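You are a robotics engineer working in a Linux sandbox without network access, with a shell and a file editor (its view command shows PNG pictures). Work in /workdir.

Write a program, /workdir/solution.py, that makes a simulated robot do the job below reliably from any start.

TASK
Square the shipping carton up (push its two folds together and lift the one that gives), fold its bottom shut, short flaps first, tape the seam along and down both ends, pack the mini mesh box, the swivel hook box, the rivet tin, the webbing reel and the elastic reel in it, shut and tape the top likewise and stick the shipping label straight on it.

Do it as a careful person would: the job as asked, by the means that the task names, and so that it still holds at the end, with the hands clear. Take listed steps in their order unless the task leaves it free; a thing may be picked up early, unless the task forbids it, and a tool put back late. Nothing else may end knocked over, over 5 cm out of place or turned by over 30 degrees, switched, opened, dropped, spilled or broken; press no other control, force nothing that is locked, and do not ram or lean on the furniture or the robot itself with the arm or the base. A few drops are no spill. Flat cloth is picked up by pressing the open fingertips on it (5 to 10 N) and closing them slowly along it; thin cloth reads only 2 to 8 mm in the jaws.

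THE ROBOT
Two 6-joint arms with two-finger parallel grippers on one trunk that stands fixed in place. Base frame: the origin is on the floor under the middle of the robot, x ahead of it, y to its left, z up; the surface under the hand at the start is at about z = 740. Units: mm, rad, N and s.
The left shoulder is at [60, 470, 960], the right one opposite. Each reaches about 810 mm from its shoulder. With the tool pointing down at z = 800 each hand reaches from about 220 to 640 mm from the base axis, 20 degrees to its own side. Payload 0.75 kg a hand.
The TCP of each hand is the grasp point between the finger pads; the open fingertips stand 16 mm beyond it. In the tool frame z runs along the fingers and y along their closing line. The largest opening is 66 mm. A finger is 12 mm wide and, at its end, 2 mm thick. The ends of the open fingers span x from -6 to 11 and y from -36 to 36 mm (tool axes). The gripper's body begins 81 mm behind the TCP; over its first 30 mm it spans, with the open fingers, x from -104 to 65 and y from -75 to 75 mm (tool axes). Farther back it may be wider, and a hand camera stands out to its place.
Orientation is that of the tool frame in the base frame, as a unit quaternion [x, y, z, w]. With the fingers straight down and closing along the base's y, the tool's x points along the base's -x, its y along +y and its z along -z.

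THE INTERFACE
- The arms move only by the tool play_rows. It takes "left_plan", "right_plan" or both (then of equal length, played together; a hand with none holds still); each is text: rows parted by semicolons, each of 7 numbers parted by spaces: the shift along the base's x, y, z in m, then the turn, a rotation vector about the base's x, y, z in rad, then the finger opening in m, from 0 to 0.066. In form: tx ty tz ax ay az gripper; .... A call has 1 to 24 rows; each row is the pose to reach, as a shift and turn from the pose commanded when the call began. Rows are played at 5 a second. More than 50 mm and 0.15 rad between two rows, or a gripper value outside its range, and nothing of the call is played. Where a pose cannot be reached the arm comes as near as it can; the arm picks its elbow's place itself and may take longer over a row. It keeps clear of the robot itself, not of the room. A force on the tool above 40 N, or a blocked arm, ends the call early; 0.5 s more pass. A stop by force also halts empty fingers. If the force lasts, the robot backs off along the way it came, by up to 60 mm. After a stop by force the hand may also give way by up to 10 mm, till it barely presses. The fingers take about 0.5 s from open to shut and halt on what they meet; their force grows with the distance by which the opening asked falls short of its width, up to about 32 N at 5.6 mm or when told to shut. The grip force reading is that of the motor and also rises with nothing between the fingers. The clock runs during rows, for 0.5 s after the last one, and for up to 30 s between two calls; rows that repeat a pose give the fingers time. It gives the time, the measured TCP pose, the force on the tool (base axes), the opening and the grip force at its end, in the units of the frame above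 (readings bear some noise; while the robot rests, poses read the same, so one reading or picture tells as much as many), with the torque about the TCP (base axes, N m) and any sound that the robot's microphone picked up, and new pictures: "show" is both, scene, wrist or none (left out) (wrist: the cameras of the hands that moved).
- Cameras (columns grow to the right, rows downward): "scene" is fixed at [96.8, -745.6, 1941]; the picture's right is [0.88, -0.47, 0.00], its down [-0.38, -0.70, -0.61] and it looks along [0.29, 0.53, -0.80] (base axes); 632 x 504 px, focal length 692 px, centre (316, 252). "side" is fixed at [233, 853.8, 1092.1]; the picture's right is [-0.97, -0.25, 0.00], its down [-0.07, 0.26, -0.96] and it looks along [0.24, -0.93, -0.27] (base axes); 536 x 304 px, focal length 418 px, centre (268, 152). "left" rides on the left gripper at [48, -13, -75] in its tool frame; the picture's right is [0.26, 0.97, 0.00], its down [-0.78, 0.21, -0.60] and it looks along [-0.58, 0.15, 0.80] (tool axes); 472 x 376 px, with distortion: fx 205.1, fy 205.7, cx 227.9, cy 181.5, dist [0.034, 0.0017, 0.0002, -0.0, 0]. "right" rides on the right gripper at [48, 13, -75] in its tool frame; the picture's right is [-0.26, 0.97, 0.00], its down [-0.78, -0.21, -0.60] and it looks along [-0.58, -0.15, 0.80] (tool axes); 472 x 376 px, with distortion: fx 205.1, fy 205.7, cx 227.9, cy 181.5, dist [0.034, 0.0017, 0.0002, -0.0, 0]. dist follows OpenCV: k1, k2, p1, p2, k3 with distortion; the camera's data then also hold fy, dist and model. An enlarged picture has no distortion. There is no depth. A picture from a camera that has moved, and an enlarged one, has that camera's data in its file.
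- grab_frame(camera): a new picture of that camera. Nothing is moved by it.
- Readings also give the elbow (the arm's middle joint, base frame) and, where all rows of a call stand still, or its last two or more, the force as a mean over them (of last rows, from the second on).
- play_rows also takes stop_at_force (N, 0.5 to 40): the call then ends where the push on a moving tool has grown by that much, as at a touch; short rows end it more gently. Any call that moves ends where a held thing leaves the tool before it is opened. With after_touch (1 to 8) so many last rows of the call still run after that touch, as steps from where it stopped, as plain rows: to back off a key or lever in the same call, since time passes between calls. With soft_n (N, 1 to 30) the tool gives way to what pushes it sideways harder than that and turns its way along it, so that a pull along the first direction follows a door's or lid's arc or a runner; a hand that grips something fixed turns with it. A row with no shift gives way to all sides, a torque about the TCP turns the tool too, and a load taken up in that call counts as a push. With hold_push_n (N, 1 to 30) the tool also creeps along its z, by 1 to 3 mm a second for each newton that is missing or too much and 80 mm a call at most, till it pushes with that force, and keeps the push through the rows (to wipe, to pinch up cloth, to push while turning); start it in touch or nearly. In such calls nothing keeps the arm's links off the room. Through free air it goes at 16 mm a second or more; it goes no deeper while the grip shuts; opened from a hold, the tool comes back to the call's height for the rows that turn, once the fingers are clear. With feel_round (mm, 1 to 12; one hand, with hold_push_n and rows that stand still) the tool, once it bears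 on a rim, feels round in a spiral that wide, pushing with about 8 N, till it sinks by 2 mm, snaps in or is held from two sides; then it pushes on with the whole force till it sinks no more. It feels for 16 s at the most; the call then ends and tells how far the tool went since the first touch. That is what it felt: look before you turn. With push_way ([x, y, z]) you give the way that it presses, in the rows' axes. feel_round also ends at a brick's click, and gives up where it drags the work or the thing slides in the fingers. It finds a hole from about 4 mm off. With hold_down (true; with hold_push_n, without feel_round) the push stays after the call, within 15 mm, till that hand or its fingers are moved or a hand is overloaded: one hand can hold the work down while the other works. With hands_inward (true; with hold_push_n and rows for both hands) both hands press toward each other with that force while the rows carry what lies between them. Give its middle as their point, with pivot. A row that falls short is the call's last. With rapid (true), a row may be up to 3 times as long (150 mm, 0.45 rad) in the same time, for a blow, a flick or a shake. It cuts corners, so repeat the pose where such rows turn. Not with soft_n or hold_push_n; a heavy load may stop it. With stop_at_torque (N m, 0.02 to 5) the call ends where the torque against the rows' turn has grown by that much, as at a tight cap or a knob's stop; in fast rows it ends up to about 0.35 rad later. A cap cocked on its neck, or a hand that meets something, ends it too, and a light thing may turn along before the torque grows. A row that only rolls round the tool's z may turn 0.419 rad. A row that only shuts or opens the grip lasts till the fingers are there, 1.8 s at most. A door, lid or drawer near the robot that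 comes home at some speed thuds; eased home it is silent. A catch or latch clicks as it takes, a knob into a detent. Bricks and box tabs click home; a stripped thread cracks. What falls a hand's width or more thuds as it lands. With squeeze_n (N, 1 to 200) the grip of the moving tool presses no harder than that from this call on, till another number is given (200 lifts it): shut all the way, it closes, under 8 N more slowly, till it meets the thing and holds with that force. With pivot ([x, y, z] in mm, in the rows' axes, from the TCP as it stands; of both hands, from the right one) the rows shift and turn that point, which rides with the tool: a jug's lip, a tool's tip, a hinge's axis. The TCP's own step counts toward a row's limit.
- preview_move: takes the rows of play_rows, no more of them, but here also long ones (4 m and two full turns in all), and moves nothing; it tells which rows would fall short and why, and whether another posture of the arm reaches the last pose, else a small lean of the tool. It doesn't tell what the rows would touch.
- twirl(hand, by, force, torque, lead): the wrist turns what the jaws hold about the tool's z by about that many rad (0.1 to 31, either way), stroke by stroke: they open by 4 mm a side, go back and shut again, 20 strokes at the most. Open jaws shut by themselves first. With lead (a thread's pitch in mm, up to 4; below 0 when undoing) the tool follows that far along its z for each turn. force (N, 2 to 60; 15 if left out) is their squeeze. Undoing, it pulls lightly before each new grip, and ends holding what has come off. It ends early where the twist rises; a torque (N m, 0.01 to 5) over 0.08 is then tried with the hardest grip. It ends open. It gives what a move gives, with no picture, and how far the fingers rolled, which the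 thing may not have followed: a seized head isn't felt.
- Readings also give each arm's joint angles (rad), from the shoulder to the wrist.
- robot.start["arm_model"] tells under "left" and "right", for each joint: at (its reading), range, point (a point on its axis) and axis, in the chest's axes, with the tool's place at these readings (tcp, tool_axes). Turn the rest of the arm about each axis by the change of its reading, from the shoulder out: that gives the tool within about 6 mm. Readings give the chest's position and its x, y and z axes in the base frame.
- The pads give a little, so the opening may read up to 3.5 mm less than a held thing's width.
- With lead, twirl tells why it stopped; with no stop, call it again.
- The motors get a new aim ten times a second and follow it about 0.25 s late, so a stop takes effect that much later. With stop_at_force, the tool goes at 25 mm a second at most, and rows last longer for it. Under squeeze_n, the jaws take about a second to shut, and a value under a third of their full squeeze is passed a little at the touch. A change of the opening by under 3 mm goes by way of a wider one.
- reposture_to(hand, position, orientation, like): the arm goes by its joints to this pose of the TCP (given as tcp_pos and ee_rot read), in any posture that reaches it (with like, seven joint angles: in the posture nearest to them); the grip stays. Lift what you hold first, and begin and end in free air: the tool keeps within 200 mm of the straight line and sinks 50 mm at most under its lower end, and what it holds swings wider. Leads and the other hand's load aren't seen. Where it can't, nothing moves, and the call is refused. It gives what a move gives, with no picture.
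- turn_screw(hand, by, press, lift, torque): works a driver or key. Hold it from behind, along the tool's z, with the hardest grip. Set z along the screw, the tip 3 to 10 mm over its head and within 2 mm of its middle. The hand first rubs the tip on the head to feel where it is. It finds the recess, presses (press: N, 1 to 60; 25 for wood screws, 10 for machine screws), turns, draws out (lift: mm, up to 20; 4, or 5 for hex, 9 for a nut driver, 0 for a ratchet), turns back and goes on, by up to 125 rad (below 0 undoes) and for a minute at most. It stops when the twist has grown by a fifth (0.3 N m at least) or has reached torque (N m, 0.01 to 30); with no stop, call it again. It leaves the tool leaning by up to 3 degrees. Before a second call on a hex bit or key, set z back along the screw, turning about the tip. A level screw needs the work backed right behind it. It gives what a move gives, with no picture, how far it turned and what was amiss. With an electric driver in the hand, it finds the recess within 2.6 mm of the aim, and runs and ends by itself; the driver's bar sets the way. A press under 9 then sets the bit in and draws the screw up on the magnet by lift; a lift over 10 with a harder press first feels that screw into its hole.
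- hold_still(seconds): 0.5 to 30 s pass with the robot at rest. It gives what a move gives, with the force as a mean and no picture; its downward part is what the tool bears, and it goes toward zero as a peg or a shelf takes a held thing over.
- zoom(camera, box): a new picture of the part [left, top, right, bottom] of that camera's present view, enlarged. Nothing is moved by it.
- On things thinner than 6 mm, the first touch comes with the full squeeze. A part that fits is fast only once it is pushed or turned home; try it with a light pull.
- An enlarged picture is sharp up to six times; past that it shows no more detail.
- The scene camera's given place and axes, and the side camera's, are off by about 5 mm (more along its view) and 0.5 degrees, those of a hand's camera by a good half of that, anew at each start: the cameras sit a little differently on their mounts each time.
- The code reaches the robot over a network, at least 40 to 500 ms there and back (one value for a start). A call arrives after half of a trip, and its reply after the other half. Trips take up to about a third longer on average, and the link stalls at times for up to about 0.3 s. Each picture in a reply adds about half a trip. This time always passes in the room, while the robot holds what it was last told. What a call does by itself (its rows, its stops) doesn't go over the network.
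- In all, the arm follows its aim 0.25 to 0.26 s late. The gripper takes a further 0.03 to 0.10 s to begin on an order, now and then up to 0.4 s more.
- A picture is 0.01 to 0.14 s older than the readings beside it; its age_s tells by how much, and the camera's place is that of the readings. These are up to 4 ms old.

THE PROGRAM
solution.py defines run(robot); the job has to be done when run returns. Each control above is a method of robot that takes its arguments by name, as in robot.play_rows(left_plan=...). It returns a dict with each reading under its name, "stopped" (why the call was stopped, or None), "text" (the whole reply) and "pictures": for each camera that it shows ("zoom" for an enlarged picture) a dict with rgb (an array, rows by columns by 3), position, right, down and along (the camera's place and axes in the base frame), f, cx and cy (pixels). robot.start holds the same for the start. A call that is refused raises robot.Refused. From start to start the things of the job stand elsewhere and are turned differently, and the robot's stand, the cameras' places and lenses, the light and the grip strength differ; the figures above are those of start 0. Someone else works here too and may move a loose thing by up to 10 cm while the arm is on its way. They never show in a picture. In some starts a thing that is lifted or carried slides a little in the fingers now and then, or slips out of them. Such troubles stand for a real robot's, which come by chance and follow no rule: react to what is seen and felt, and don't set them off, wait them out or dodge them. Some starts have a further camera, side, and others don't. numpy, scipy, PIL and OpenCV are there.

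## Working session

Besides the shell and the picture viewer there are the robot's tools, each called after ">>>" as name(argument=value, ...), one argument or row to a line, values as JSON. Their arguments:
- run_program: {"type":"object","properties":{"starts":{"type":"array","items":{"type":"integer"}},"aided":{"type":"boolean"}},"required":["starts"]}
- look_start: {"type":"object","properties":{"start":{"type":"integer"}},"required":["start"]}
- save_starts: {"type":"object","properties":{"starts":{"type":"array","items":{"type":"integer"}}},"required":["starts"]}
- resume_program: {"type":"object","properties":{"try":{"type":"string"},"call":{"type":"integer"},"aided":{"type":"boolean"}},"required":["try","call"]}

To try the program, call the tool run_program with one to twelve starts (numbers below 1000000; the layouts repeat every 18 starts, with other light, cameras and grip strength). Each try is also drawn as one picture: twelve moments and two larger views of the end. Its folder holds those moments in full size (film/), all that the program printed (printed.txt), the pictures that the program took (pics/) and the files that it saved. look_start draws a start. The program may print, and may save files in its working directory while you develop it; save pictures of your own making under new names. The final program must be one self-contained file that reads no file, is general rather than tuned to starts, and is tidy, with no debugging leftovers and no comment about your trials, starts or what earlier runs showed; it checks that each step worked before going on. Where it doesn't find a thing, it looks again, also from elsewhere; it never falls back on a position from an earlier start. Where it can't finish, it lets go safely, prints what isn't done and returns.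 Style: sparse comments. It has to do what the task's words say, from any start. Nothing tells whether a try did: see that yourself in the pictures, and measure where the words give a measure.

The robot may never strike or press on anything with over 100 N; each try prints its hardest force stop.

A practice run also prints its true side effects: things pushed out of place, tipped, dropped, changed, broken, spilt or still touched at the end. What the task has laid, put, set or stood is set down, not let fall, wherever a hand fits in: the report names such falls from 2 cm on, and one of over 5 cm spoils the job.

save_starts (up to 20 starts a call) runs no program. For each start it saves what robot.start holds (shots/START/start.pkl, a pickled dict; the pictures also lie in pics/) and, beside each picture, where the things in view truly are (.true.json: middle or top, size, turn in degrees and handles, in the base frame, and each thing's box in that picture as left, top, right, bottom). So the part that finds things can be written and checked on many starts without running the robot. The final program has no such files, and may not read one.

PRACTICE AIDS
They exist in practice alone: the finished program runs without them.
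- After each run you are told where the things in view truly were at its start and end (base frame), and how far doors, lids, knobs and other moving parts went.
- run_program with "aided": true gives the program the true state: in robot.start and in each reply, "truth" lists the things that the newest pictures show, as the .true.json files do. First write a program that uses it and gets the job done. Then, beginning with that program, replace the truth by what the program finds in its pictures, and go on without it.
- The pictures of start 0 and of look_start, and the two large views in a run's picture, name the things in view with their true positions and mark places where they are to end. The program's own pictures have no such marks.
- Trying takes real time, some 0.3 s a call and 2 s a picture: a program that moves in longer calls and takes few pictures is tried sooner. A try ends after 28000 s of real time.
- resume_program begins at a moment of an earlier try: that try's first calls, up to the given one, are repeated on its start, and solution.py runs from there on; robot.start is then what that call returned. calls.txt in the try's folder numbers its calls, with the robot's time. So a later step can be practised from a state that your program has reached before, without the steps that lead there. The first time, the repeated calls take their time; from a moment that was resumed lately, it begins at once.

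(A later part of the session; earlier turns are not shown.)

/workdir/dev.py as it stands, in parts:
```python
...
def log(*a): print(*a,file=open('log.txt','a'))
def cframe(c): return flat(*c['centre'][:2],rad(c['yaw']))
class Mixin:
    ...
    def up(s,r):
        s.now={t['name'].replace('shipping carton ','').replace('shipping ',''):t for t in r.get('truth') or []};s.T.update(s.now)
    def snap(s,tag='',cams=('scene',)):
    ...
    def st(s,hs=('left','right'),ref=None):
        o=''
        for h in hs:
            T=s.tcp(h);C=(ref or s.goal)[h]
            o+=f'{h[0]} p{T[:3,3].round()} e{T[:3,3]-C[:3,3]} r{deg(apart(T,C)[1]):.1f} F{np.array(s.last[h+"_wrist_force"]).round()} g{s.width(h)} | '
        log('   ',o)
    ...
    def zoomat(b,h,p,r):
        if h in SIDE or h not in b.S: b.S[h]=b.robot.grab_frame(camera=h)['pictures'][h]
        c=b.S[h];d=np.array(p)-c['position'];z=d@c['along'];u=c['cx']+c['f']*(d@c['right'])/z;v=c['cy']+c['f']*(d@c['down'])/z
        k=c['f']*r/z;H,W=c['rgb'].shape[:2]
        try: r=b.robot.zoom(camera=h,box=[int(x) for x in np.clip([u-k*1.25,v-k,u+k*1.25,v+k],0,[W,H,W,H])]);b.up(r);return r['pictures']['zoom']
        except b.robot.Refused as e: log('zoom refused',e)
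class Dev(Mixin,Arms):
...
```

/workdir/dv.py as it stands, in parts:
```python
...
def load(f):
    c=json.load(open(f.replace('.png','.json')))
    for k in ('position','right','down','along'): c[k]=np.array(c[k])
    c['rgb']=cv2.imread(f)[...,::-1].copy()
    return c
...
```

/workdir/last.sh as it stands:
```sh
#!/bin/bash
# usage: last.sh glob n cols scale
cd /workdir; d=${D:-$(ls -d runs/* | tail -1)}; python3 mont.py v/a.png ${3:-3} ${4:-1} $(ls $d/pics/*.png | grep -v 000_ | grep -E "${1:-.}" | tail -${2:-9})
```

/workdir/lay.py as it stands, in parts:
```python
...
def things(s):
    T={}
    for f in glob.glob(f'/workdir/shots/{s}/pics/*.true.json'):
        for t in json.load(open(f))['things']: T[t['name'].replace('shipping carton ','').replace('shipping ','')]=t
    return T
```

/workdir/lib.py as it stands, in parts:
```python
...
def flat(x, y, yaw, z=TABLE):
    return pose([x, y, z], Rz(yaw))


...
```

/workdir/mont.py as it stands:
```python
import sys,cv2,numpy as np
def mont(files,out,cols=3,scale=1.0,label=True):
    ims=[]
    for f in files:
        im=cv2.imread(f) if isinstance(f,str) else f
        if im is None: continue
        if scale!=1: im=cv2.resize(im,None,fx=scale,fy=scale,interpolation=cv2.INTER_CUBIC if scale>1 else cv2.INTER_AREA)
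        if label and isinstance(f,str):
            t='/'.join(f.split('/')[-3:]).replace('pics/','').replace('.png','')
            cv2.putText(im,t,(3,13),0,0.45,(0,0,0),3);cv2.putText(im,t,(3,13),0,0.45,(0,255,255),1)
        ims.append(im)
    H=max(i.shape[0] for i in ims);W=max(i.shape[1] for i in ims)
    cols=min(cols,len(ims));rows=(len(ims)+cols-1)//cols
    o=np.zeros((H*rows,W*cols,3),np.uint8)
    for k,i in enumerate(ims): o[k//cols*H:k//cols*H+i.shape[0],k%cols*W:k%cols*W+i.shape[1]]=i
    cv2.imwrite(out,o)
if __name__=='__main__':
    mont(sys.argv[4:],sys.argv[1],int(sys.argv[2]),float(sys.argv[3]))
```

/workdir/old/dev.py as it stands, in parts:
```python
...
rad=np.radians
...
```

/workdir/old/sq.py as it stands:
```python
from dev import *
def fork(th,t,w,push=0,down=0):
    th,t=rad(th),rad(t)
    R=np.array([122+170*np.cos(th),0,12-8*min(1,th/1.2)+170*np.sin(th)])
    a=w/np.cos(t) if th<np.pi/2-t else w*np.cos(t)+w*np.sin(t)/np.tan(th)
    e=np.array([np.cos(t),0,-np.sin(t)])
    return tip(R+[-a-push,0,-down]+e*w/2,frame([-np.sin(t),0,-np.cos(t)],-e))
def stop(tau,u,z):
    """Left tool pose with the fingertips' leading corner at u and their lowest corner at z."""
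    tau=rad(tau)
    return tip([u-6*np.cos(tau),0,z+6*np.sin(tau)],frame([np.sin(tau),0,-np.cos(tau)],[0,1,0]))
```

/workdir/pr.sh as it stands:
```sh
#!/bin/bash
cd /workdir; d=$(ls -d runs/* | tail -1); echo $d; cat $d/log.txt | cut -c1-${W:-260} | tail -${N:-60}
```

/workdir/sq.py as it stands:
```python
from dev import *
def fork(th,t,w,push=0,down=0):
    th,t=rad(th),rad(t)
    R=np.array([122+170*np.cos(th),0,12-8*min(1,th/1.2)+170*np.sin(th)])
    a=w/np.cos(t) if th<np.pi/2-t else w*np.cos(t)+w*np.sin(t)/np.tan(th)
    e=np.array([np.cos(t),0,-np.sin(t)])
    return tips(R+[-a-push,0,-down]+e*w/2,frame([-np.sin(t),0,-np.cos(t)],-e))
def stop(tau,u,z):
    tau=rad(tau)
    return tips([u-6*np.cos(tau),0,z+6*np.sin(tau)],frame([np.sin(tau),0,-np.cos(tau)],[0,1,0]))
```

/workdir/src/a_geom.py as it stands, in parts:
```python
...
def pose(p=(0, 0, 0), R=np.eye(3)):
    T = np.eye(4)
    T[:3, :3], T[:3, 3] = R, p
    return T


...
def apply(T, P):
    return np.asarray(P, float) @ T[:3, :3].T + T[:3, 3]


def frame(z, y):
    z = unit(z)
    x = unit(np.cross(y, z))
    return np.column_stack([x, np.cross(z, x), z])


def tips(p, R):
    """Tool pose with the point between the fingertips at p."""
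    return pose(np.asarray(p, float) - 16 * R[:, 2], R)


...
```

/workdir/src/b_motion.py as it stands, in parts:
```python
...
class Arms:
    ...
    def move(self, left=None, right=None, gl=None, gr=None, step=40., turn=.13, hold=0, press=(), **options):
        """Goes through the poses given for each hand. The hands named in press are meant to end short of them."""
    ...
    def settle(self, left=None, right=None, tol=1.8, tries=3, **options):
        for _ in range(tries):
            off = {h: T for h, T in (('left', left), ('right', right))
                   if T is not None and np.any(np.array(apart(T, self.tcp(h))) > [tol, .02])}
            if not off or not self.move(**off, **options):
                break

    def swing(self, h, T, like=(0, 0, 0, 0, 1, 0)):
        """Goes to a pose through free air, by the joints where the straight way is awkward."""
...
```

```bash
cd /workdir; python3 -c "
import json,glob
f=sorted(glob.glob('shots/13/pics/*scene*.true.json'))[0]
d=json.load(open(f))
for t in (d if isinstance(d,list) else d.get('things',d)): print({k:v for k,v in t.items() if k!='box'})
" | cut -c1-330; cat runs/008_start2/solution.py | head -40; N=40 W=200 ./pr.sh
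```

```text
{'name': 'shipping carton', 'centre': [465.0, 38.0, 742.0], 'size': [240.0, 101.0, 4.0], 'yaw': -100.0, 'tilt': 0, 'foot_top_z': [740.0, 743.0]}
{'name': 'mini mesh box', 'centre': [406.0, 343.0, 762.0], 'size': [150.0, 52.0, 36.0], 'yaw': 97.0, 'tilt': 0, 'foot_top_z': [744.0, 780.0]}
{'name': 'shipping carton inside', 'top': [421.0, 46.0, 828.0], 'size': [228.0, 158.0], 'yaw': -100.0}
{'name': 'swivel hook box', 'centre': [496.0, 309.0, 757.0], 'size': [75.0, 48.0, 26.0], 'yaw': 97.0, 'tilt': 0, 'foot_top_z': [744.0, 770.0]}
{'name': 'rivet tin', 'centre': [484.0, 410.0, 756.0], 'size': [52.0, 52.0, 24.0], 'yaw': 97.0, 'tilt': 0, 'foot_top_z': [744.0, 768.0]}
{'name': 'webbing reel', 'centre': [583.0, 314.0, 759.0], 'size': [56.0, 56.0, 30.0], 'yaw': 97.0, 'tilt': 0, 'foot_top_z': [744.0, 774.0]}
{'name': 'elastic reel', 'centre': [571.0, 413.0, 765.0], 'size': [52.0, 52.0, 42.0], 'yaw': 97.0, 'tilt': 0, 'foot_top_z': [744.0, 786.0]}
{'name': 'shipping label', 'centre': [672.0, -316.0, 815.0], 'size': [76.0, 114.0, 0.0], 'yaw': -122.0, 'tilt': 0, 'foot_top_z': [814.0, 816.0]}
{'name': 'picking tray', 'centre': [496.0, 354.0, 746.0], 'size': [220.0, 270.0, 12.0], 'yaw': 97.0, 'tilt': 0, 'foot_top_z': [740.0, 752.0]}
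{'name': 'shipping carton back bottom flap', 'centre': [342.0, -112.0, 752.0], 'handles': [[301.0, -144.0, 752.0]], 'moves': 'turns', 'axis': [-0.18, -0.98, 0.0], 'pivot': [385.0, -120.0, 752.0], 'now': 0.0, 'shut_open': [90.0, 0.0]}
{'name': 'shipping carton front bottom flap', 'centre': [373.0, 55.0, 742.0], 'handles': [[345.0, 100.0, 742.0]], 'moves': 'turns', 'axis': [0.18, 0.98, 0.0], 'pivot': [415.0, 47.0, 742.0], 'now': 0.0, 'shut_open': [90.0, 0.0]}
{'name': 'shipping carton back wall', 'centre': [435.0, -129.0, 752.0], 'moves': 'turns', 'axis': [-0.98, 0.18, 0.0], 'pivot': [413.0, -247.0, 750.0], 'now': 178.0, 'shut_open': [90.0, 0.0]}
{'name': 'shipping carton left bottom flap', 'centre': [383.0, 89.0, 749.0], 'handles': [[344.0, 68.0, 750.0]], 'moves': 'turns', 'axis': [-0.18, -0.98, 0.03], 'pivot': [425.0, 81.0, 749.0], 'now': 0.0, 'shut_open': [90.0, 0.0]}
{'name': 'shipping carton left wall', 'centre': [471.0, 73.0, 749.0], 'moves': 'turns', 'axis': [-0.98, 0.18, 0.0], 'pivot': [456.0, -11.0, 750.0], 'now': 2.0, 'shut_open': [90.0, 0.0]}
{'name': 'shipping carton left top flap', 'centre': [560.0, 57.0, 749.0], 'handles': [[594.0, 51.0, 749.0]], 'moves': 'turns', 'axis': [0.18, 0.98, -0.03], 'pivot': [517.0, 65.0, 749.0], 'now': 0.0, 'shut_open': [90.0, 0.0]}
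{'name': 'shipping carton back top flap', 'centre': [527.0, -146.0, 752.0], 'handles': [[561.0, -152.0, 752.0]], 'moves': 'turns', 'axis': [0.18, 0.98, 0.0], 'pivot': [484.0, -138.0, 752.0], 'now': 0.0, 'shut_open': [90.0, 0.0]}
import sys
sys.path.insert(0,'/workdir')
from dev import *
def run(robot):
    b=Dev(robot)
    c=b.T['carton'];a=np.radians(c['yaw']);u=np.array([np.cos(a),np.sin(a),0]);v=np.cross(Z,u);o=np.array(c['centre']);o[2]=740
    L=lambda s,z,t=20:tip(o+u*s+Z*z,frame(u*np.sin(np.radians(t))-Z*np.cos(np.radians(t)),v))
    R=lambda s,z,t=20:tip(o+u*s+Z*z,frame(-u*np.sin(np.radians(t))-Z*np.cos(np.radians(t)),-v))
    b.move(left=L(-140,120),right=R(308,120),gl=40,gr=40)
    b.move(left=L(-140,15),right=R(308,15),step=25);b.st()
    b.move(left=L(-140,-5),right=R(308,-5),step=8);b.st()
    b.snap('down',('left','right'))
    b.move(left=L(-120,-3),right=R(280,-3),step=5);b.st()
    b.snap('push',('scene','left','right'))
    for ph in (6,12,20,35,50,65,80,90,97):
        p=np.radians(ph)
        b.move(left=L(-120,-3,20+min(ph,70)*0.45),right=R(112+170*np.cos(p),166*np.sin(p),20+ph*.4),step=10);b.st()
        b.snap(ph)
    b.move(right=R(200,200,60),step=20);b.snap('rel')
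    robot.hold_still(seconds=5);b.snap('5s')
runs/023_start2
== side20 h3
    r p[ 446. -262.  764.] e[  4.7 -10.2  -0.4] r1.3 F[-5. -6.  2.] g39.8 | 
    l p[436. 170. 762.] e[ 2.3 -0.6 12.9] r1.7 F[-11.  11.  27.] g41.4 | r p[ 448. -257.  807.] e[  7.6 -19.2  -2.7] r2.2 F[ 0. -8. -5.] g39.8 | 
[up] t=13.7 BW=178 carton[434  40 753]y-89.0t5 LW=2 RW=2 
[down] t=16.1 BW=178 carton[435  39 742]y-89.0t0 LW=2 RW=2 
== side20 h7
    r p[ 442. -255.  769.] e[  2.3 -10.6  -0.4] r1.4 F[-6. -7.  2.] g39.6 | 
    l p[434. 178. 762.] e[ 1.9 -1.3 12.8] r1.0 F[-14.  13.  26.] g42.1 | r p[ 440. -231.  814.] e[ 0.6 -0.8 -0.6] r0.4 F[-1. -1. -5.] g39.6 | 
[up] t=26.4 BW=178 carton[434  46 742]y-89.0t0 LW=2 RW=2 
[down] t=28.8 BW=178 carton[434  46 742]y-89.0t0 LW=2 RW=2 
== edge25 h10
    r p[ 441. -226.  777.] e[  2.3 -10.9  -1.5] r1.4 F[-6. -7.  4.] g40.7 | 
    l p[433. 186. 762.] e[ 1.1  0.4 12.4] r1.3 F[-17.  15.  32.] g42.2 | r p[ 445. -221.  817.] e[  6.9 -20.3  -6.2] r1.8 F[-0. -8. -4.] g41.2 | 
[up] t=43.1 BW=178 carton[438  56 754]y-88.0t6 LW=2 RW=2 
[down] t=45.4 BW=178 carton[437  55 742]y-89.0t0 LW=2 
== edge25 h3
STOP 50.2 stopped in row 2 (left hand): the force on the tool passed its limit at 42 N (the readings are from after the stop); the
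    r p[ 445. -215.  769.] e[ 3.6 -9.  -2.5] r1.1 F[-4. -6.  6.] g40.0 | 
    l p[438. 199. 762.] e[ 2.3  3.1 -0.2] r0.7 F[2. 2. 2.] g42.0 | r p[ 449. -207.  808.] e[  7.5 -15.8  -7.8] r2.1 F[ 0. -5. -5.] g41.0 | 
[up] t=55.1 BW=178 carton[441  69 754]y-90.0t6 LW=2 RW=2 
[down] t=57.4 BW=178 carton[438  68 742]y-91.0t0 LW=2 RW=2 
== L8 side20 h7
    r p[ 437. -224.  768.] e[ 3.9 -8.6 -1.4] r1.4 F[-5. -6.  2.] g40.1 | 
    l p[442. 206. 759.] e[ 1.8  0.7 10.7] r1.0 F[-12.   9.  25.] g41.2 | r p[ 442. -219.  810.] e[  9.1 -17.9  -4.4] r2.1 F[-0. -7. -5.] g40.1 | 
[up] t=71.3 BW=178 carton[436  79 754]y-91.0t6 LW=2 RW=2 
[down] t=73.7 BW=178 carton[436  77 742]y-91.0t0 LW=2 RW=2 
== L32 side20 h7
    r p[ 436. -218.  768.] e[  4.6 -12.1  -1.1] r1.6 F[-6. -9.  3.] g40.1 | 
    l p[446. 214. 766.] e[ 7.7 -5.1 17.3] r2.8 F[-7.  6. 24.] g39.2 | r p[ 442. -214.  810.] e[ 11.  -22.   -3.8] r1.7 F[ -1. -10.  -5.] g40.1 | 
[up] t=85.2 BW=178 carton[438  84 754]y-90.0t6 LW=2 RW=2 
[down] t=87.6 BW=178 carton[438  83 742]y-90.0t0 LW=2 RW=2 
== side3 h3
    r p[ 440. -214.  757.] e[  1.7 -17.8  -3.1] r1.6 F[ -7. -12.   7.] g40.5 | 
    l p[452. 219. 770.] e[14.4 -3.9 20.9] r3.5 F[-6.  5. 25.] g39.3 | r p[ 446. -209.  798.] e[  8.4 -27.2  -7.9] r2.2 F[ -1. -11.  -5.] g40.3 | 
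[up] t=98.8 BW=178 carton[443  88 754]y-87.0t5 LW=2 RW=2 
[down] t=101.2 BW=178 carton[440  88 742]y-89.0t0 LW=2 RW=2 
```

```bash
cd /workdir; cat > solution.py <<'E'
import sys
sys.path.insert(0,'/workdir')
from sq import *
def side(t,u,z):
    t=rad(t);return tips([u+6*np.cos(t),0,z+6*np.sin(t)],frame([-np.sin(t),0,-np.cos(t)],[0,-1,0]))
@guard
def run(robot):
    b=Dev(robot);both=('left','right')
    for name,tau,t,h in (('L20 R20 h2',20,20,2),('L20 R5 h2',20,5,2),('L10 R35 h2',10,35,2)):
        C=cframe(b.T['carton']);log('==',name)
        l0,r0=C@stop(tau,-129,0),C@side(t,302,0)
        b.move(left=[up(b.tcp('left'),30),up(l0,50),up(l0,18)],right=[up(b.tcp('right'),30),up(r0,50),up(r0,18)],gl=40,gr=40);b.settle(left=up(l0,18),right=up(r0,18))
        b.move(left=up(l0,-6),right=up(r0,-6),step=7,press=both)
        dr=b.lag('right')[2]-6;R=lambda u,z,dt=0:up(C@side(t+dt,u,z),dr)
        b.move(right=R(302,h+1),step=5)
        b.move(right=R(262,h),step=5,press=both);b.st();b.snap('push')
        b.move(right=R(245,h+10),step=5,press=both,hold=8);b.st();b.snap('hard')
        for u,z in ((240,40),(232,70),(220,100)):
            b.move(right=R(u,z,z/8),step=5,press=both,hold=3);b.st();b.snap(z)
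            if b.T['left wall']['now']>10:break
        if b.T['left wall']['now']>10:break
        b.move(right=[R(265,70),R(285,h+30),R(305,h+2)],step=8);b.snap('down')
E
```

```text
(no output)
```

>>> run_program(
  starts=[13,2],
  aided=true,
)

```text
start 13: the program ran to its end; ended at 40 s after 30 calls; force stops 0; side effects: order carton is still touched; order carton left is still touched; order carton back is still touched; picture: runs/024_start13/film.png
truly, at the start (base frame, mm): shipping carton middle [465.0, 38.0, 742.0], turned -100.0 degrees; mini mesh box middle [406.0, 343.0, 762.0], turned 97.0 degrees; shipping carton inside top [421.0, 46.0, 828.0], turned -100.0 degrees; swivel hook box middle [496.0, 309.0, 757.0], turned 97.0 degrees; rivet tin middle [484.0, 410.0, 756.0], turned 97.0 degrees; webbing reel middle [583.0, 314.0, 759.0], turned 97.0 degrees; elastic reel middle [571.0, 413.0, 765.0], turned 97.0 degrees; shipping label middle [672.0, -316.0, 815.0], turned -122.0 degrees; picking tray middle [496.0, 354.0, 746.0], turned 97.0 degrees; shipping carton back bottom flap middle [342.0, -112.0, 752.0], turned to 0.0 degrees (shut 90.0, open 0.0); shipping carton front bottom flap middle [373.0, 55.0, 742.0], turned to 0.0 degrees (shut 90.0, open 0.0); shipping carton back wall middle [435.0, -129.0, 752.0], turned to 178.0 degrees (shut 90.0, open 0.0); shipping carton left bottom flap middle [383.0, 89.0, 749.0], turned to 0.0 degrees (shut 90.0, open 0.0); shipping carton left wall middle [471.0, 73.0, 749.0], turned to 2.0 degrees (shut 90.0, open 0.0); shipping carton left top flap middle [560.0, 57.0, 749.0], turned to 0.0 degrees (shut 90.0, open 0.0); shipping carton back top flap middle [527.0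, -146.0, 752.0], turned to 0.0 degrees (shut 90.0, open 0.0)
truly, at the end (base frame, mm): shipping carton middle [474.0, 62.0, 742.0], turned -97.0 degrees; mini mesh box middle [406.0, 343.0, 762.0], turned 97.0 degrees; shipping carton inside top [429.0, 67.0, 829.0], turned -97.0 degrees; swivel hook box middle [496.0, 309.0, 757.0], turned 97.0 degrees; rivet tin middle [484.0, 410.0, 756.0], turned 97.0 degrees; webbing reel middle [583.0, 314.0, 759.0], turned 97.0 degrees; elastic reel middle [571.0, 413.0, 765.0], turned 97.0 degrees; shipping label middle [672.0, -316.0, 815.0], turned -122.0 degrees; shipping carton left wall middle [478.0, 99.0, 765.0], turned to 12.7 degrees (shut 90.0, open 0.0); shipping carton right wall middle [450.0, -140.0, 760.0], turned to 12.7 degrees (shut 90.0, open 0.0); shipping carton left top flap middle [568.0, 89.0, 765.0], turned to 0.1 degrees (shut 90.0, open 0.0); shipping carton back wall middle [455.0, -103.0, 783.0], turned to 167.3 degrees (shut 90.0, open 0.0); shipping carton right bottom flap middle [361.0, -130.0, 760.0], turned to -0.0 degrees (shut 90.0, open 0.0); shipping carton right top flap middle [540.0, -151.0, 761.0], turned to -0.0 degrees (shut 90.0, open 0.0); shipping carton left bottom flap middle [389.0, 110.0, 765.0], turned to 0.1 degrees (shut 90.0, open 0.0); blue tape gun middle [433.0, -377.0, 769.0], turned -5.0 degrees
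truly, parts that move: shipping carton back bottom flap turns from 90 (shut) to 0 (open) degrees: 0 at the start, 0 to 0.3 on the way, 0.3 at the end; shipping carton front bottom flap turns from 90 (shut) to 0 (open) degrees: 0 at the start, 0 to 0.3 on the way, 0.2 at the end; shipping carton back wall turns from 90 (shut) to 0 (open) degrees: 178 at the start, 167.3 to 178 on the way, 167.3 at the end; shipping carton left bottom flap turns from 90 (shut) to 0 (open) degrees: 0 at the start, 0 to 0.1 on the way, 0.1 at the end; shipping carton left wall turns from 90 (shut) to 0 (open) degrees: 2 at the start, 2 to 12.7 on the way, 12.7 at the end; shipping carton left top flap turns from 90 (shut) to 0 (open) degrees: 0 at the start, 0 to 0.1 on the way, 0.1 at the end; shipping carton back top flap turns from 90 (shut) to 0 (open) degrees: 0 at the start, 0 to 0.3 on the way, 0.3 at the end; shipping carton right top flap turns from 90 (shut) to 0 (open) degrees: -0 at the start, -0 to -0 on the way, -0 at the end

start 2: the program ran to its end; ended at 65 s after 44 calls; force stops 0; side effects: order carton right is still touched; order carton back is still touched; order carton left is still touched; picture: runs/024_start2/film.png
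truly, at the start (base frame, mm): shipping carton middle [436.0, 31.0, 742.0], turned -89.0 degrees; mini mesh box middle [652.0, 328.0, 762.0], turned -90.0 degrees; shipping carton inside top [392.0, 30.0, 828.0], turned -89.0 degrees; swivel hook box middle [567.0, 372.0, 757.0], turned -90.0 degrees; rivet tin middle [567.0, 270.0, 756.0], turned -90.0 degrees; webbing reel middle [480.0, 377.0, 759.0], turned -90.0 degrees; elastic reel middle [480.0, 277.0, 765.0], turned -90.0 degrees; shipping label middle [646.0, -401.0, 815.0], turned -83.0 degrees; shipping carton back bottom flap middle [345.0, -141.0, 752.0], turned to 0.0 degrees (shut 90.0, open 0.0); shipping carton right bottom flap middle [350.0, -176.0, 745.0], turned to -0.0 degrees (shut 90.0, open 0.0); shipping carton back wall middle [439.0, -139.0, 752.0], turned to 178.0 degrees (shut 90.0, open 0.0); shipping carton front bottom flap middle [342.0, 29.0, 742.0], turned to 0.0 degrees (shut 90.0, open 0.0); shipping carton right wall middle [440.0, -174.0, 745.0], turned to 2.0 degrees (shut 90.0, open 0.0); shipping carton left bottom flap middle [346.0, 65.0, 749.0], turned to 0.0 degrees (shut 90.0, open 0.0); shipping carton left wall middle [436.0, 66.0, 749.0], turned to 2.0 degrees (shut 90.0, open 0.0); shipping carton back top flap middle [533.0, -137.0, 752.0], turned to 0.0 degrees (shut 90.0, open 0.0)
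truly, at the end (base frame, mm): shipping carton middle [441.0, 71.0, 742.0], turned -88.0 degrees; mini mesh box middle [652.0, 328.0, 762.0], turned -90.0 degrees; shipping carton inside top [396.0, 70.0, 828.0], turned -88.0 degrees; swivel hook box middle [567.0, 372.0, 757.0], turned -90.0 degrees; rivet tin middle [567.0, 270.0, 756.0], turned -90.0 degrees; webbing reel middle [480.0, 377.0, 759.0], turned -90.0 degrees; elastic reel middle [480.0, 277.0, 765.0], turned -90.0 degrees; shipping label middle [646.0, -401.0, 815.0], turned -83.0 degrees; shipping carton left wall middle [440.0, 109.0, 764.0], turned to 12.7 degrees (shut 90.0, open 0.0); shipping carton right wall middle [447.0, -132.0, 760.0], turned to 12.7 degrees (shut 90.0, open 0.0); shipping carton left top flap middle [529.0, 111.0, 764.0], turned to 0.2 degrees (shut 90.0, open 0.0); shipping carton right bottom flap middle [357.0, -135.0, 760.0], turned to -0.1 degrees (shut 90.0, open 0.0); shipping carton back wall middle [446.0, -95.0, 783.0], turned to 167.3 degrees (shut 90.0, open 0.0); shipping carton left bottom flap middle [350.0, 106.0, 764.0], turned to 0.2 degrees (shut 90.0, open 0.0); shipping carton right top flap middle [537.0, -129.0, 760.0], turned to -0.0 degrees (shut 90.0, open 0.0); shipping carton front top flap middle [534.0, 74.0, 742.0], turned to 0.1 degrees (shut 90.0, open 0.0)
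truly, parts that move: shipping carton back bottom flap turns from 90 (shut) to 0 (open) degrees: 0 at the start, 0 to 0.4 on the way, 0.4 at the end; shipping carton right bottom flap turns from 90 (shut) to 0 (open) degrees: -0 at the start, -0.1 to 0.1 on the way, -0.1 at the end; shipping carton back wall turns from 90 (shut) to 0 (open) degrees: 178 at the start, 167.3 to 178 on the way, 167.3 at the end; shipping carton front bottom flap turns from 90 (shut) to 0 (open) degrees: 0 at the start, 0 to 0 on the way, 0 at the end; shipping carton right wall turns from 90 (shut) to 0 (open) degrees: 2 at the start, 2 to 12.7 on the way, 12.7 at the end; shipping carton left bottom flap turns from 90 (shut) to 0 (open) degrees: 0 at the start, 0 to 0.2 on the way, 0.2 at the end; shipping carton left wall turns from 90 (shut) to 0 (open) degrees: 2 at the start, 2 to 12.7 on the way, 12.7 at the end; shipping carton back top flap turns from 90 (shut) to 0 (open) degrees: 0 at the start, 0 to 0.2 on the way, 0.2 at the end
```

```bash
cd /workdir; for d in $(ls -d runs/* | tail -2); do echo $d; cut -c1-170 $d/log.txt; done
```

```text
runs/024_start13
== L20 R20 h2
    l p[488. 176. 757.] e[-0.8 -0.3  5.6] r0.7 F[-6.  5. 11.] g40.6 | r p[ 424. -247.  761.] e[  6.9 -16.2  -0.6] r1.8 F[-6. -7.  2.] g40.0 | 
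[push] t=11.0 BW=178 carton[467  48 742]y-98.0t0 LW=2 
    l p[495. 183. 757.] e[5.5 7.  5.8] r1.4 F[-4.  7. 12.] g40.0 | r p[ 432. -240.  770.] e[ 11.3 -25.6  -2.4] r2.0 F[ -3. -12.  -3.] g40.0 | 
[hard] t=14.0 BW=178 carton[473  55 745]y-98.0t1 LW=2 
    l p[496. 184. 757.] e[6.6 8.4 5.6] r1.5 F[-5.  7. 12.] g40.4 | r p[ 435. -238.  795.] e[ 13.9 -27.7  -4.7] r2.1 F[  5. -11.  -4.] g40.0 | 
[40] t=16.5 BW=178 carton[475  57 752]y-98.0t5 LW=2 
    l p[496. 185. 757.] e[6.9 8.9 5.6] r1.3 F[-5.  7. 11.] g40.7 | r p[ 437. -235.  825.] e[ 14.1 -31.5  -4.6] r2.5 F[  2. -14.  -2.] g40.0 | 
[70] t=19.1 BW=178 carton[476  58 761]y-97.0t9 LW=2 
    l p[500. 190. 757.] e[10.4 14.4  5.8] r1.7 F[-3.  8. 12.] g40.3 | r p[ 444. -225.  857.] e[ 19.3 -32.6  -3. ] r2.9 F[ -3. -16.  -1.] g40.0 | 
[100] t=21.7 BW=178 carton[480  65 770]y-97.0t13 LW=2 
[down] t=26.0 BW=178 carton[468  48 742]y-99.0t0 LW=2 
== L20 R5 h2
    l p[493. 185. 757.] e[ 2.9 -1.1  5.9] r0.7 F[-7.  6. 12.] g40.8 | r p[ 431. -235.  759.] e[  5.  -16.8   0.2] r1.3 F[-10. -13.   8.] g39.8 | 
[push] t=34.8 BW=178 carton[469  58 742]y-97.0t0 LW=2 
    l p[494. 187. 757.] e[4.3 0.7 5.8] r0.8 F[-7.  6. 12.] g40.8 | r p[ 438. -232.  764.] e[  9.4 -31.1  -5.5] r2.4 F[ -6. -15.   1.] g40.1 | 
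[hard] t=37.8 BW=177 carton[472  60 742]y-97.0t0 LW=3 
    l p[496. 189. 757.] e[6.2 2.9 5.9] r1.0 F[-6.  7. 12.] g40.7 | r p[ 440. -227.  792.] e[ 10.7 -29.7  -5.4] r2.3 F[ 5. -8. -3.] g40.1 | 
[40] t=40.3 BW=167 carton[474  62 742]y-97.0t0 LW=13 
runs/024_start2
== L20 R20 h2
    l p[433. 171. 762.] e[-0.3  0.1 10.7] r0.9 F[-12.  13.  24.] g41.8 | r p[ 445. -261.  762.] e[  4.3 -18.5  -1.5] r1.5 F[ -8. -10.   5.] g40.0 | 
[push] t=11.2 BW=178 carton[437  40 742]y-88.0t0 LW=2 RW=2 
    l p[434. 172. 762.] e[-0.1  0.6 10.6] r1.4 F[-14.  13.  26.] g42.0 | r p[ 449. -260.  767.] e[  8.7 -34.6  -7.3] r1.7 F[ -1. -15.  -4.] g40.2 | 
[hard] t=14.3 BW=178 carton[439  40 743]y-87.0t1 LW=2 RW=2 
    l p[434. 172. 762.] e[ 0.5  0.8 10.5] r1.9 F[-12.  12.  23.] g41.0 | r p[ 452. -258.  795.] e[ 11.2 -37.1  -7. ] r2.5 F[  6. -15.  -4.] g40.2 | 
[40] t=16.9 BW=178 carton[439  41 751]y-87.0t4 LW=2 RW=2 
    l p[434. 172. 762.] e[ 0.8  0.9 10.5] r2.0 F[-13.  11.  23.] g40.8 | r p[ 454. -256.  824.] e[ 13.8 -41.9  -7.7] r3.1 F[  0. -18.  -1.] g40.2 | 
[70] t=19.7 BW=178 carton[440  42 759]y-87.0t8 LW=2 RW=2 
    l p[436. 173. 762.] e[ 2.6  1.7 10.6] r2.7 F[-12.  13.  23.] g40.1 | r p[ 461. -250.  856.] e[ 20.9 -47.4  -5.6] r3.8 F[ -2. -22.   1.] g40.1 | 
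[100] t=22.5 BW=178 carton[443  44 769]y-86.0t13 LW=2 RW=2 
[down] t=26.9 BW=178 carton[438  40 742]y-89.0t0 LW=2 
== L20 R5 h2
    l p[438. 181. 762.] e[ 2.2  0.7 10.6] r1.1 F[-13.  13.  24.] g41.4 | r p[ 449. -249.  760.] e[  6.4 -19.6   0.4] r1.0 F[-10. -13.  11.] g40.4 | 
[push] t=34.5 BW=178 carton[437  49 742]y-88.0t0 LW=2 RW=2 
    l p[438. 182. 762.] e[ 2.7  1.5 10.5] r2.3 F[-14.  12.  25.] g42.0 | r p[ 456. -248.  768.] e[ 13.5 -35.2  -2.2] r2.0 F[ -7. -18.   2.] g40.1 | 
[hard] t=37.7 BW=178 carton[440  50 744]y-87.0t1 LW=2 RW=2 
    l p[438. 182. 762.] e[ 2.8  1.5 10.5] r2.3 F[-14.  11.  26.] g42.0 | r p[ 455. -246.  792.] e[ 13.1 -37.4  -6.5] r2.5 F[  6. -11.  -3.] g40.1 | 
[40] t=40.3 BW=178 carton[439  50 751]y-87.0t4 LW=2 RW=2 
    l p[438. 182. 762.] e[ 2.8  1.5 10.5] r2.3 F[-14.  12.  25.] g42.0 | r p[ 458. -242.  821.] e[ 15.7 -40.6  -7.1] r2.8 F[  0. -16.  -2.] g40.0 | 
[70] t=43.0 BW=178 carton[440  51 759]y-86.0t8 LW=2 RW=2 
    l p[438. 182. 762.] e[ 2.8  1.6 10.5] r2.4 F[-14.  12.  25.] g42.0 | r p[ 466. -237.  854.] e[ 23.6 -46.5  -4.8] r3.3 F[ -1. -20.  -0.] g40.2 | 
[100] t=45.8 BW=178 carton[442  52 769]y-85.0t13 LW=2 RW=2 
[down] t=50.3 BW=178 carton[436  49 742]y-88.0t0 LW=2 RW=2 
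== L10 R35 h2
    l p[431. 188. 760.] e[0.1 1.  9. ] r1.0 F[-15.  12.  27.] g42.5 | r p[ 455. -246.  768.] e[  9.2 -19.1  -0.7] r2.4 F[ -7. -11.   5.] g40.1 | 
[push] t=59.1 BW=178 carton[435  59 743]y-88.0t0 LW=2 
    l p[446. 197. 761.] e[14.5 10.6  9.9] r2.0 F[-4.  9. 20.] g40.2 | r p[ 457. -236.  773.] e[ 12.3 -26.5  -5.2] r2.9 F[  0. -11.  -4.] g40.1 | 
[hard] t=62.3 BW=177 carton[439  68 742]y-88.0t0 LW=3 
    l p[448. 200. 761.] e[16.7 13.9  9.8] r2.0 F[-5. 11. 20.] g40.5 | r p[ 457. -231.  801.] e[ 12.2 -25.4  -5. ] r2.8 F[  6. -10.  -4.] g40.1 | 
[40] t=64.9 BW=167 carton[441  71 742]y-88.0t0 LW=13 
```

```bash
cd /workdir; cat > solution.py <<'E'
import sys
sys.path.insert(0,'/workdir')
from sq import *
@guard
def run(robot):
    b=Dev(robot)
    cam=pose([48,-13,-75],np.column_stack([[.26,.97,0],[-.78,.21,-.6],[-.58,.15,.8]]))
    R=pose([400,-20,880],frame([0,.5,-.866],[0,.866,.5]))
    tip=apply(R,[0,0,10])
    L=pose([400,110,890],frame([0,-1,-.35],[-1,0,0]))
    b.swing('left',up(L,60));b.move(left=L,right=R,gl=66,gr=0)
    b.zoomat('left',tip,25)
    R=pose([400,-20,880],frame([0,0,-1],[-1,0,0]))
    b.move(right=R,gr=30);b.zoomat('left',apply(R,[0,0,0]),35)
    R=pose([400,-20,880],frame([0,0,-1],[0,1,0]))
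    b.move(right=R,gr=0);b.zoomat('left',apply(R,[0,0,0]),35);b.zoomat('left',apply(R,[0,0,-30]),80)
E
```

```text
(no output)
```

>>> run_program(
  starts=[13],
  aided=true,
)

```text
start 13: the program ran to its end; ended at 13 s after 12 calls; force stops 0; side effects: none; picture: runs/025_start13/film.png
truly, at the start (base frame, mm): shipping carton middle [465.0, 38.0, 742.0], turned -100.0 degrees; mini mesh box middle [406.0, 343.0, 762.0], turned 97.0 degrees; shipping carton inside top [421.0, 46.0, 828.0], turned -100.0 degrees; swivel hook box middle [496.0, 309.0, 757.0], turned 97.0 degrees; rivet tin middle [484.0, 410.0, 756.0], turned 97.0 degrees; webbing reel middle [583.0, 314.0, 759.0], turned 97.0 degrees; elastic reel middle [571.0, 413.0, 765.0], turned 97.0 degrees; shipping label middle [672.0, -316.0, 815.0], turned -122.0 degrees; picking tray middle [496.0, 354.0, 746.0], turned 97.0 degrees; shipping carton back bottom flap middle [342.0, -112.0, 752.0], turned to 0.0 degrees (shut 90.0, open 0.0); shipping carton front bottom flap middle [373.0, 55.0, 742.0], turned to 0.0 degrees (shut 90.0, open 0.0); shipping carton back wall middle [435.0, -129.0, 752.0], turned to 178.0 degrees (shut 90.0, open 0.0); shipping carton left bottom flap middle [383.0, 89.0, 749.0], turned to 0.0 degrees (shut 90.0, open 0.0); shipping carton left wall middle [471.0, 73.0, 749.0], turned to 2.0 degrees (shut 90.0, open 0.0); shipping carton left top flap middle [560.0, 57.0, 749.0], turned to 0.0 degrees (shut 90.0, open 0.0); shipping carton back top flap middle [527.0, -146.0, 752.0], turned to 0.0 degrees (shut 90.0, open 0.0)
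truly, at the end (base frame, mm): shipping carton middle [465.0, 38.0, 742.0], turned -100.0 degrees; mini mesh box middle [406.0, 343.0, 762.0], turned 97.0 degrees; shipping carton inside top [421.0, 46.0, 828.0], turned -100.0 degrees; swivel hook box middle [496.0, 309.0, 757.0], turned 97.0 degrees; rivet tin middle [484.0, 410.0, 756.0], turned 97.0 degrees; webbing reel middle [583.0, 314.0, 759.0], turned 97.0 degrees; elastic reel middle [571.0, 413.0, 765.0], turned 97.0 degrees; shipping label middle [672.0, -316.0, 815.0], turned -122.0 degrees; shipping carton left bottom flap middle [383.0, 89.0, 749.0], turned to 0.0 degrees (shut 90.0, open 0.0); shipping carton front bottom flap middle [373.0, 55.0, 742.0], turned to 0.0 degrees (shut 90.0, open 0.0); shipping carton left wall middle [471.0, 73.0, 749.0], turned to 2.0 degrees (shut 90.0, open 0.0); shipping carton back bottom flap middle [342.0, -112.0, 752.0], turned to 0.0 degrees (shut 90.0, open 0.0); shipping carton back wall middle [435.0, -129.0, 752.0], turned to 178.0 degrees (shut 90.0, open 0.0); shipping carton front top flap middle [557.0, 22.0, 742.0], turned to 0.0 degrees (shut 90.0, open 0.0); shipping carton left top flap middle [560.0, 57.0, 749.0], turned to 0.0 degrees (shut 90.0, open 0.0); shipping carton back top flap middle [527.0, -146.0, 752.0], turned to 0.0 degrees (shut 90.0, open 0.0)
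truly, parts that move: shipping carton back bottom flap turns from 90 (shut) to 0 (open) degrees: 0 at the start, 0 to 0 on the way, 0 at the end; shipping carton front bottom flap turns from 90 (shut) to 0 (open) degrees: 0 at the start, 0 to 0 on the way, 0 at the end; shipping carton back wall turns from 90 (shut) to 0 (open) degrees: 178 at the start, 178 to 178 on the way, 178 at the end; shipping carton left bottom flap turns from 90 (shut) to 0 (open) degrees: 0 at the start, 0 to 0 on the way, 0 at the end; shipping carton left wall turns from 90 (shut) to 0 (open) degrees: 2 at the start, 2 to 2 on the way, 2 at the end; shipping carton left top flap turns from 90 (shut) to 0 (open) degrees: 0 at the start, 0 to 0 on the way, 0 at the end; shipping carton back top flap turns from 90 (shut) to 0 (open) degrees: 0 at the start, 0 to 0 on the way, 0 at the end; shipping carton front top flap turns from 90 (shut) to 0 (open) degrees: 0 at the start, 0 to 0 on the way, 0 at the end
```

```bash
cd /workdir; ./pr.sh; ./last.sh zoom 4 2 1
```

```text
runs/025_start13cat: runs/025_start13/log.txt: No such file or directory
```

View /workdir/v/a.png

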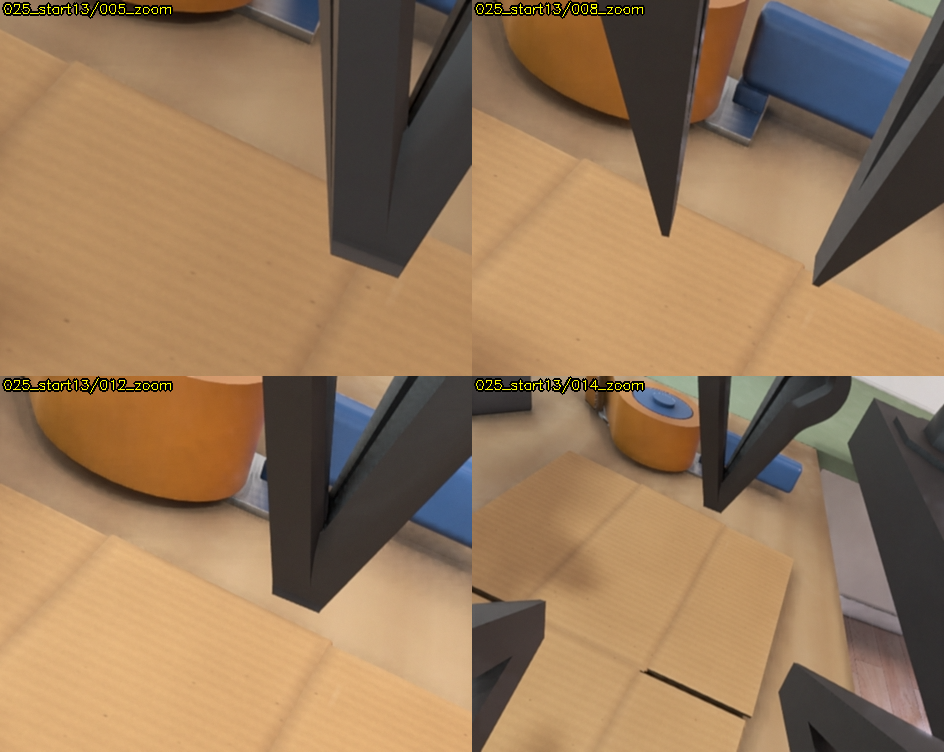

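```bash
cd /workdir; cat lay.py | head -20; cat > plan.py <<'E'
from lib import *
from lay import things
def draw(s,k=.42):
    t={n.replace('shipping ',''):v for n,v in things(s).items()}
    im=np.full((int(560*k),int(1100*k),3),255,np.uint8)
    P=lambda p:(int((560-p[1])*k),int((760-p[0])*k))
    def rect(T,x0,x1,y0,y1,c):cv2.polylines(im,[np.array([P(apply(T,[x,y,0])) for x,y in((x0,y0),(x1,y0),(x1,y1),(x0,y1))])],True,c,1,cv2.LINE_AA)
    F=lambda n:flat(*t[n]['centre'][:2],rad(t[n]['yaw']))
    C=F('carton');rect(C,-120,290,-136,136,(0,90,160));rect(C,-120,120,-50,50,(0,90,160))
    for n in t:
        if 'carton' in n or 'gun' in n or 'size' not in t[n]:continue
        a,b=np.array(t[n]['size'][:2])/2;rect(F(n),-a,a,-b,b,(90,90,90))
    g=[n for n in t if 'gun' in n]
    if g:
        G=F(g[0])@pose([141.5,-50.5,0]);cv2.circle(im,P(apply(G,[-108,58,0])),int(55*k),(0,120,255));cv2.circle(im,P(G[:3,3]),int(12*k),(0,0,0));rect(G,-295,-174,22,45,(255,0,0))
    cv2.line(im,P([225,560]),P([225,-560]),(200,200,200));cv2.putText(im,str(s),(2,14),0,.5,(0,0,255))
    return im
if __name__=='__main__':
    cv2.imwrite('v/a.png',np.vstack([np.hstack([draw(3*r+c) for c in range(3)]) for r in range(6)]))
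E
python3 plan.py
```

```text
import json,glob,numpy as np
def things(s):
    T={}
    for f in glob.glob(f'/workdir/shots/{s}/pics/*.true.json'):
        for t in json.load(open(f))['things']: T[t['name'].replace('shipping carton ','').replace('shipping ','')]=t
    return TTraceback (most recent call last):
  File "/workdir/plan.py", line 19, in <module>
    cv2.imwrite('v/a.png',np.vstack([np.hstack([draw(3*r+c) for c in range(3)]) for r in range(6)]))
                                                ~~~~^^^^^^^
  File "/workdir/plan.py", line 12, in draw
    a,b=np.array(t[n]['size'][:2])/2;rect(F(n),-a,a,-b,b,(90,90,90))
                                          ~^^^
  File "/workdir/plan.py", line 8, in <lambda>
    F=lambda n:flat(*t[n]['centre'][:2],rad(t[n]['yaw']))
                     ~~~~^^^^^^^^^^
KeyError: 'centre'
```

View /workdir/v/a.png

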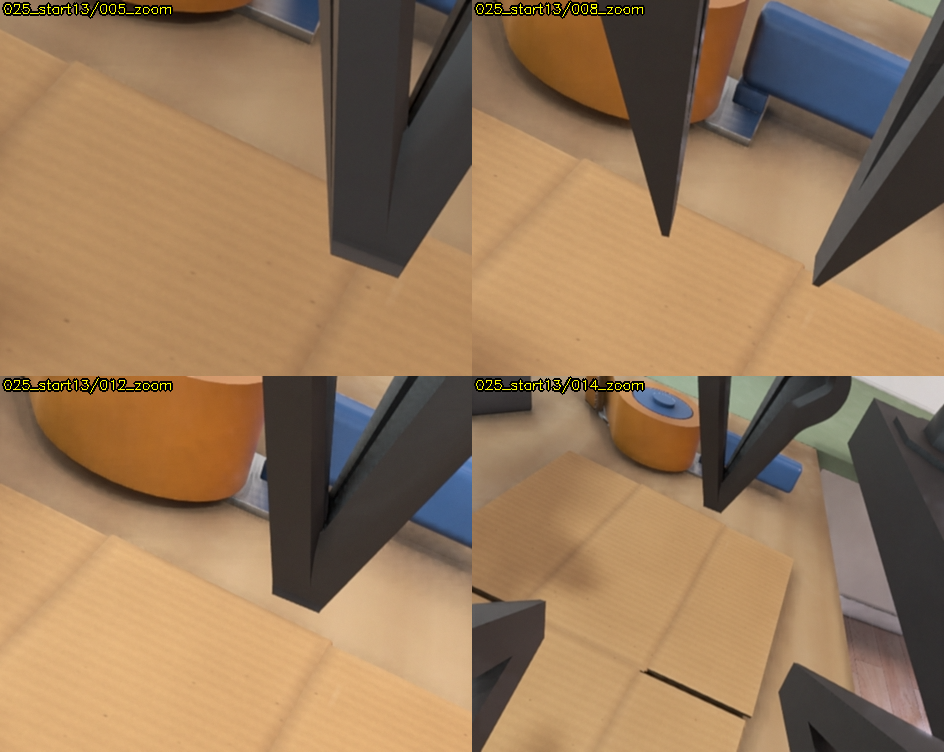

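```bash
cd /workdir; sed -i "s/or 'size' not in t\[n\]:continue/or 'size' not in t[n] or 'centre' not in t[n]:continue/" plan.py; python3 plan.py
```

```text
(no output)
```

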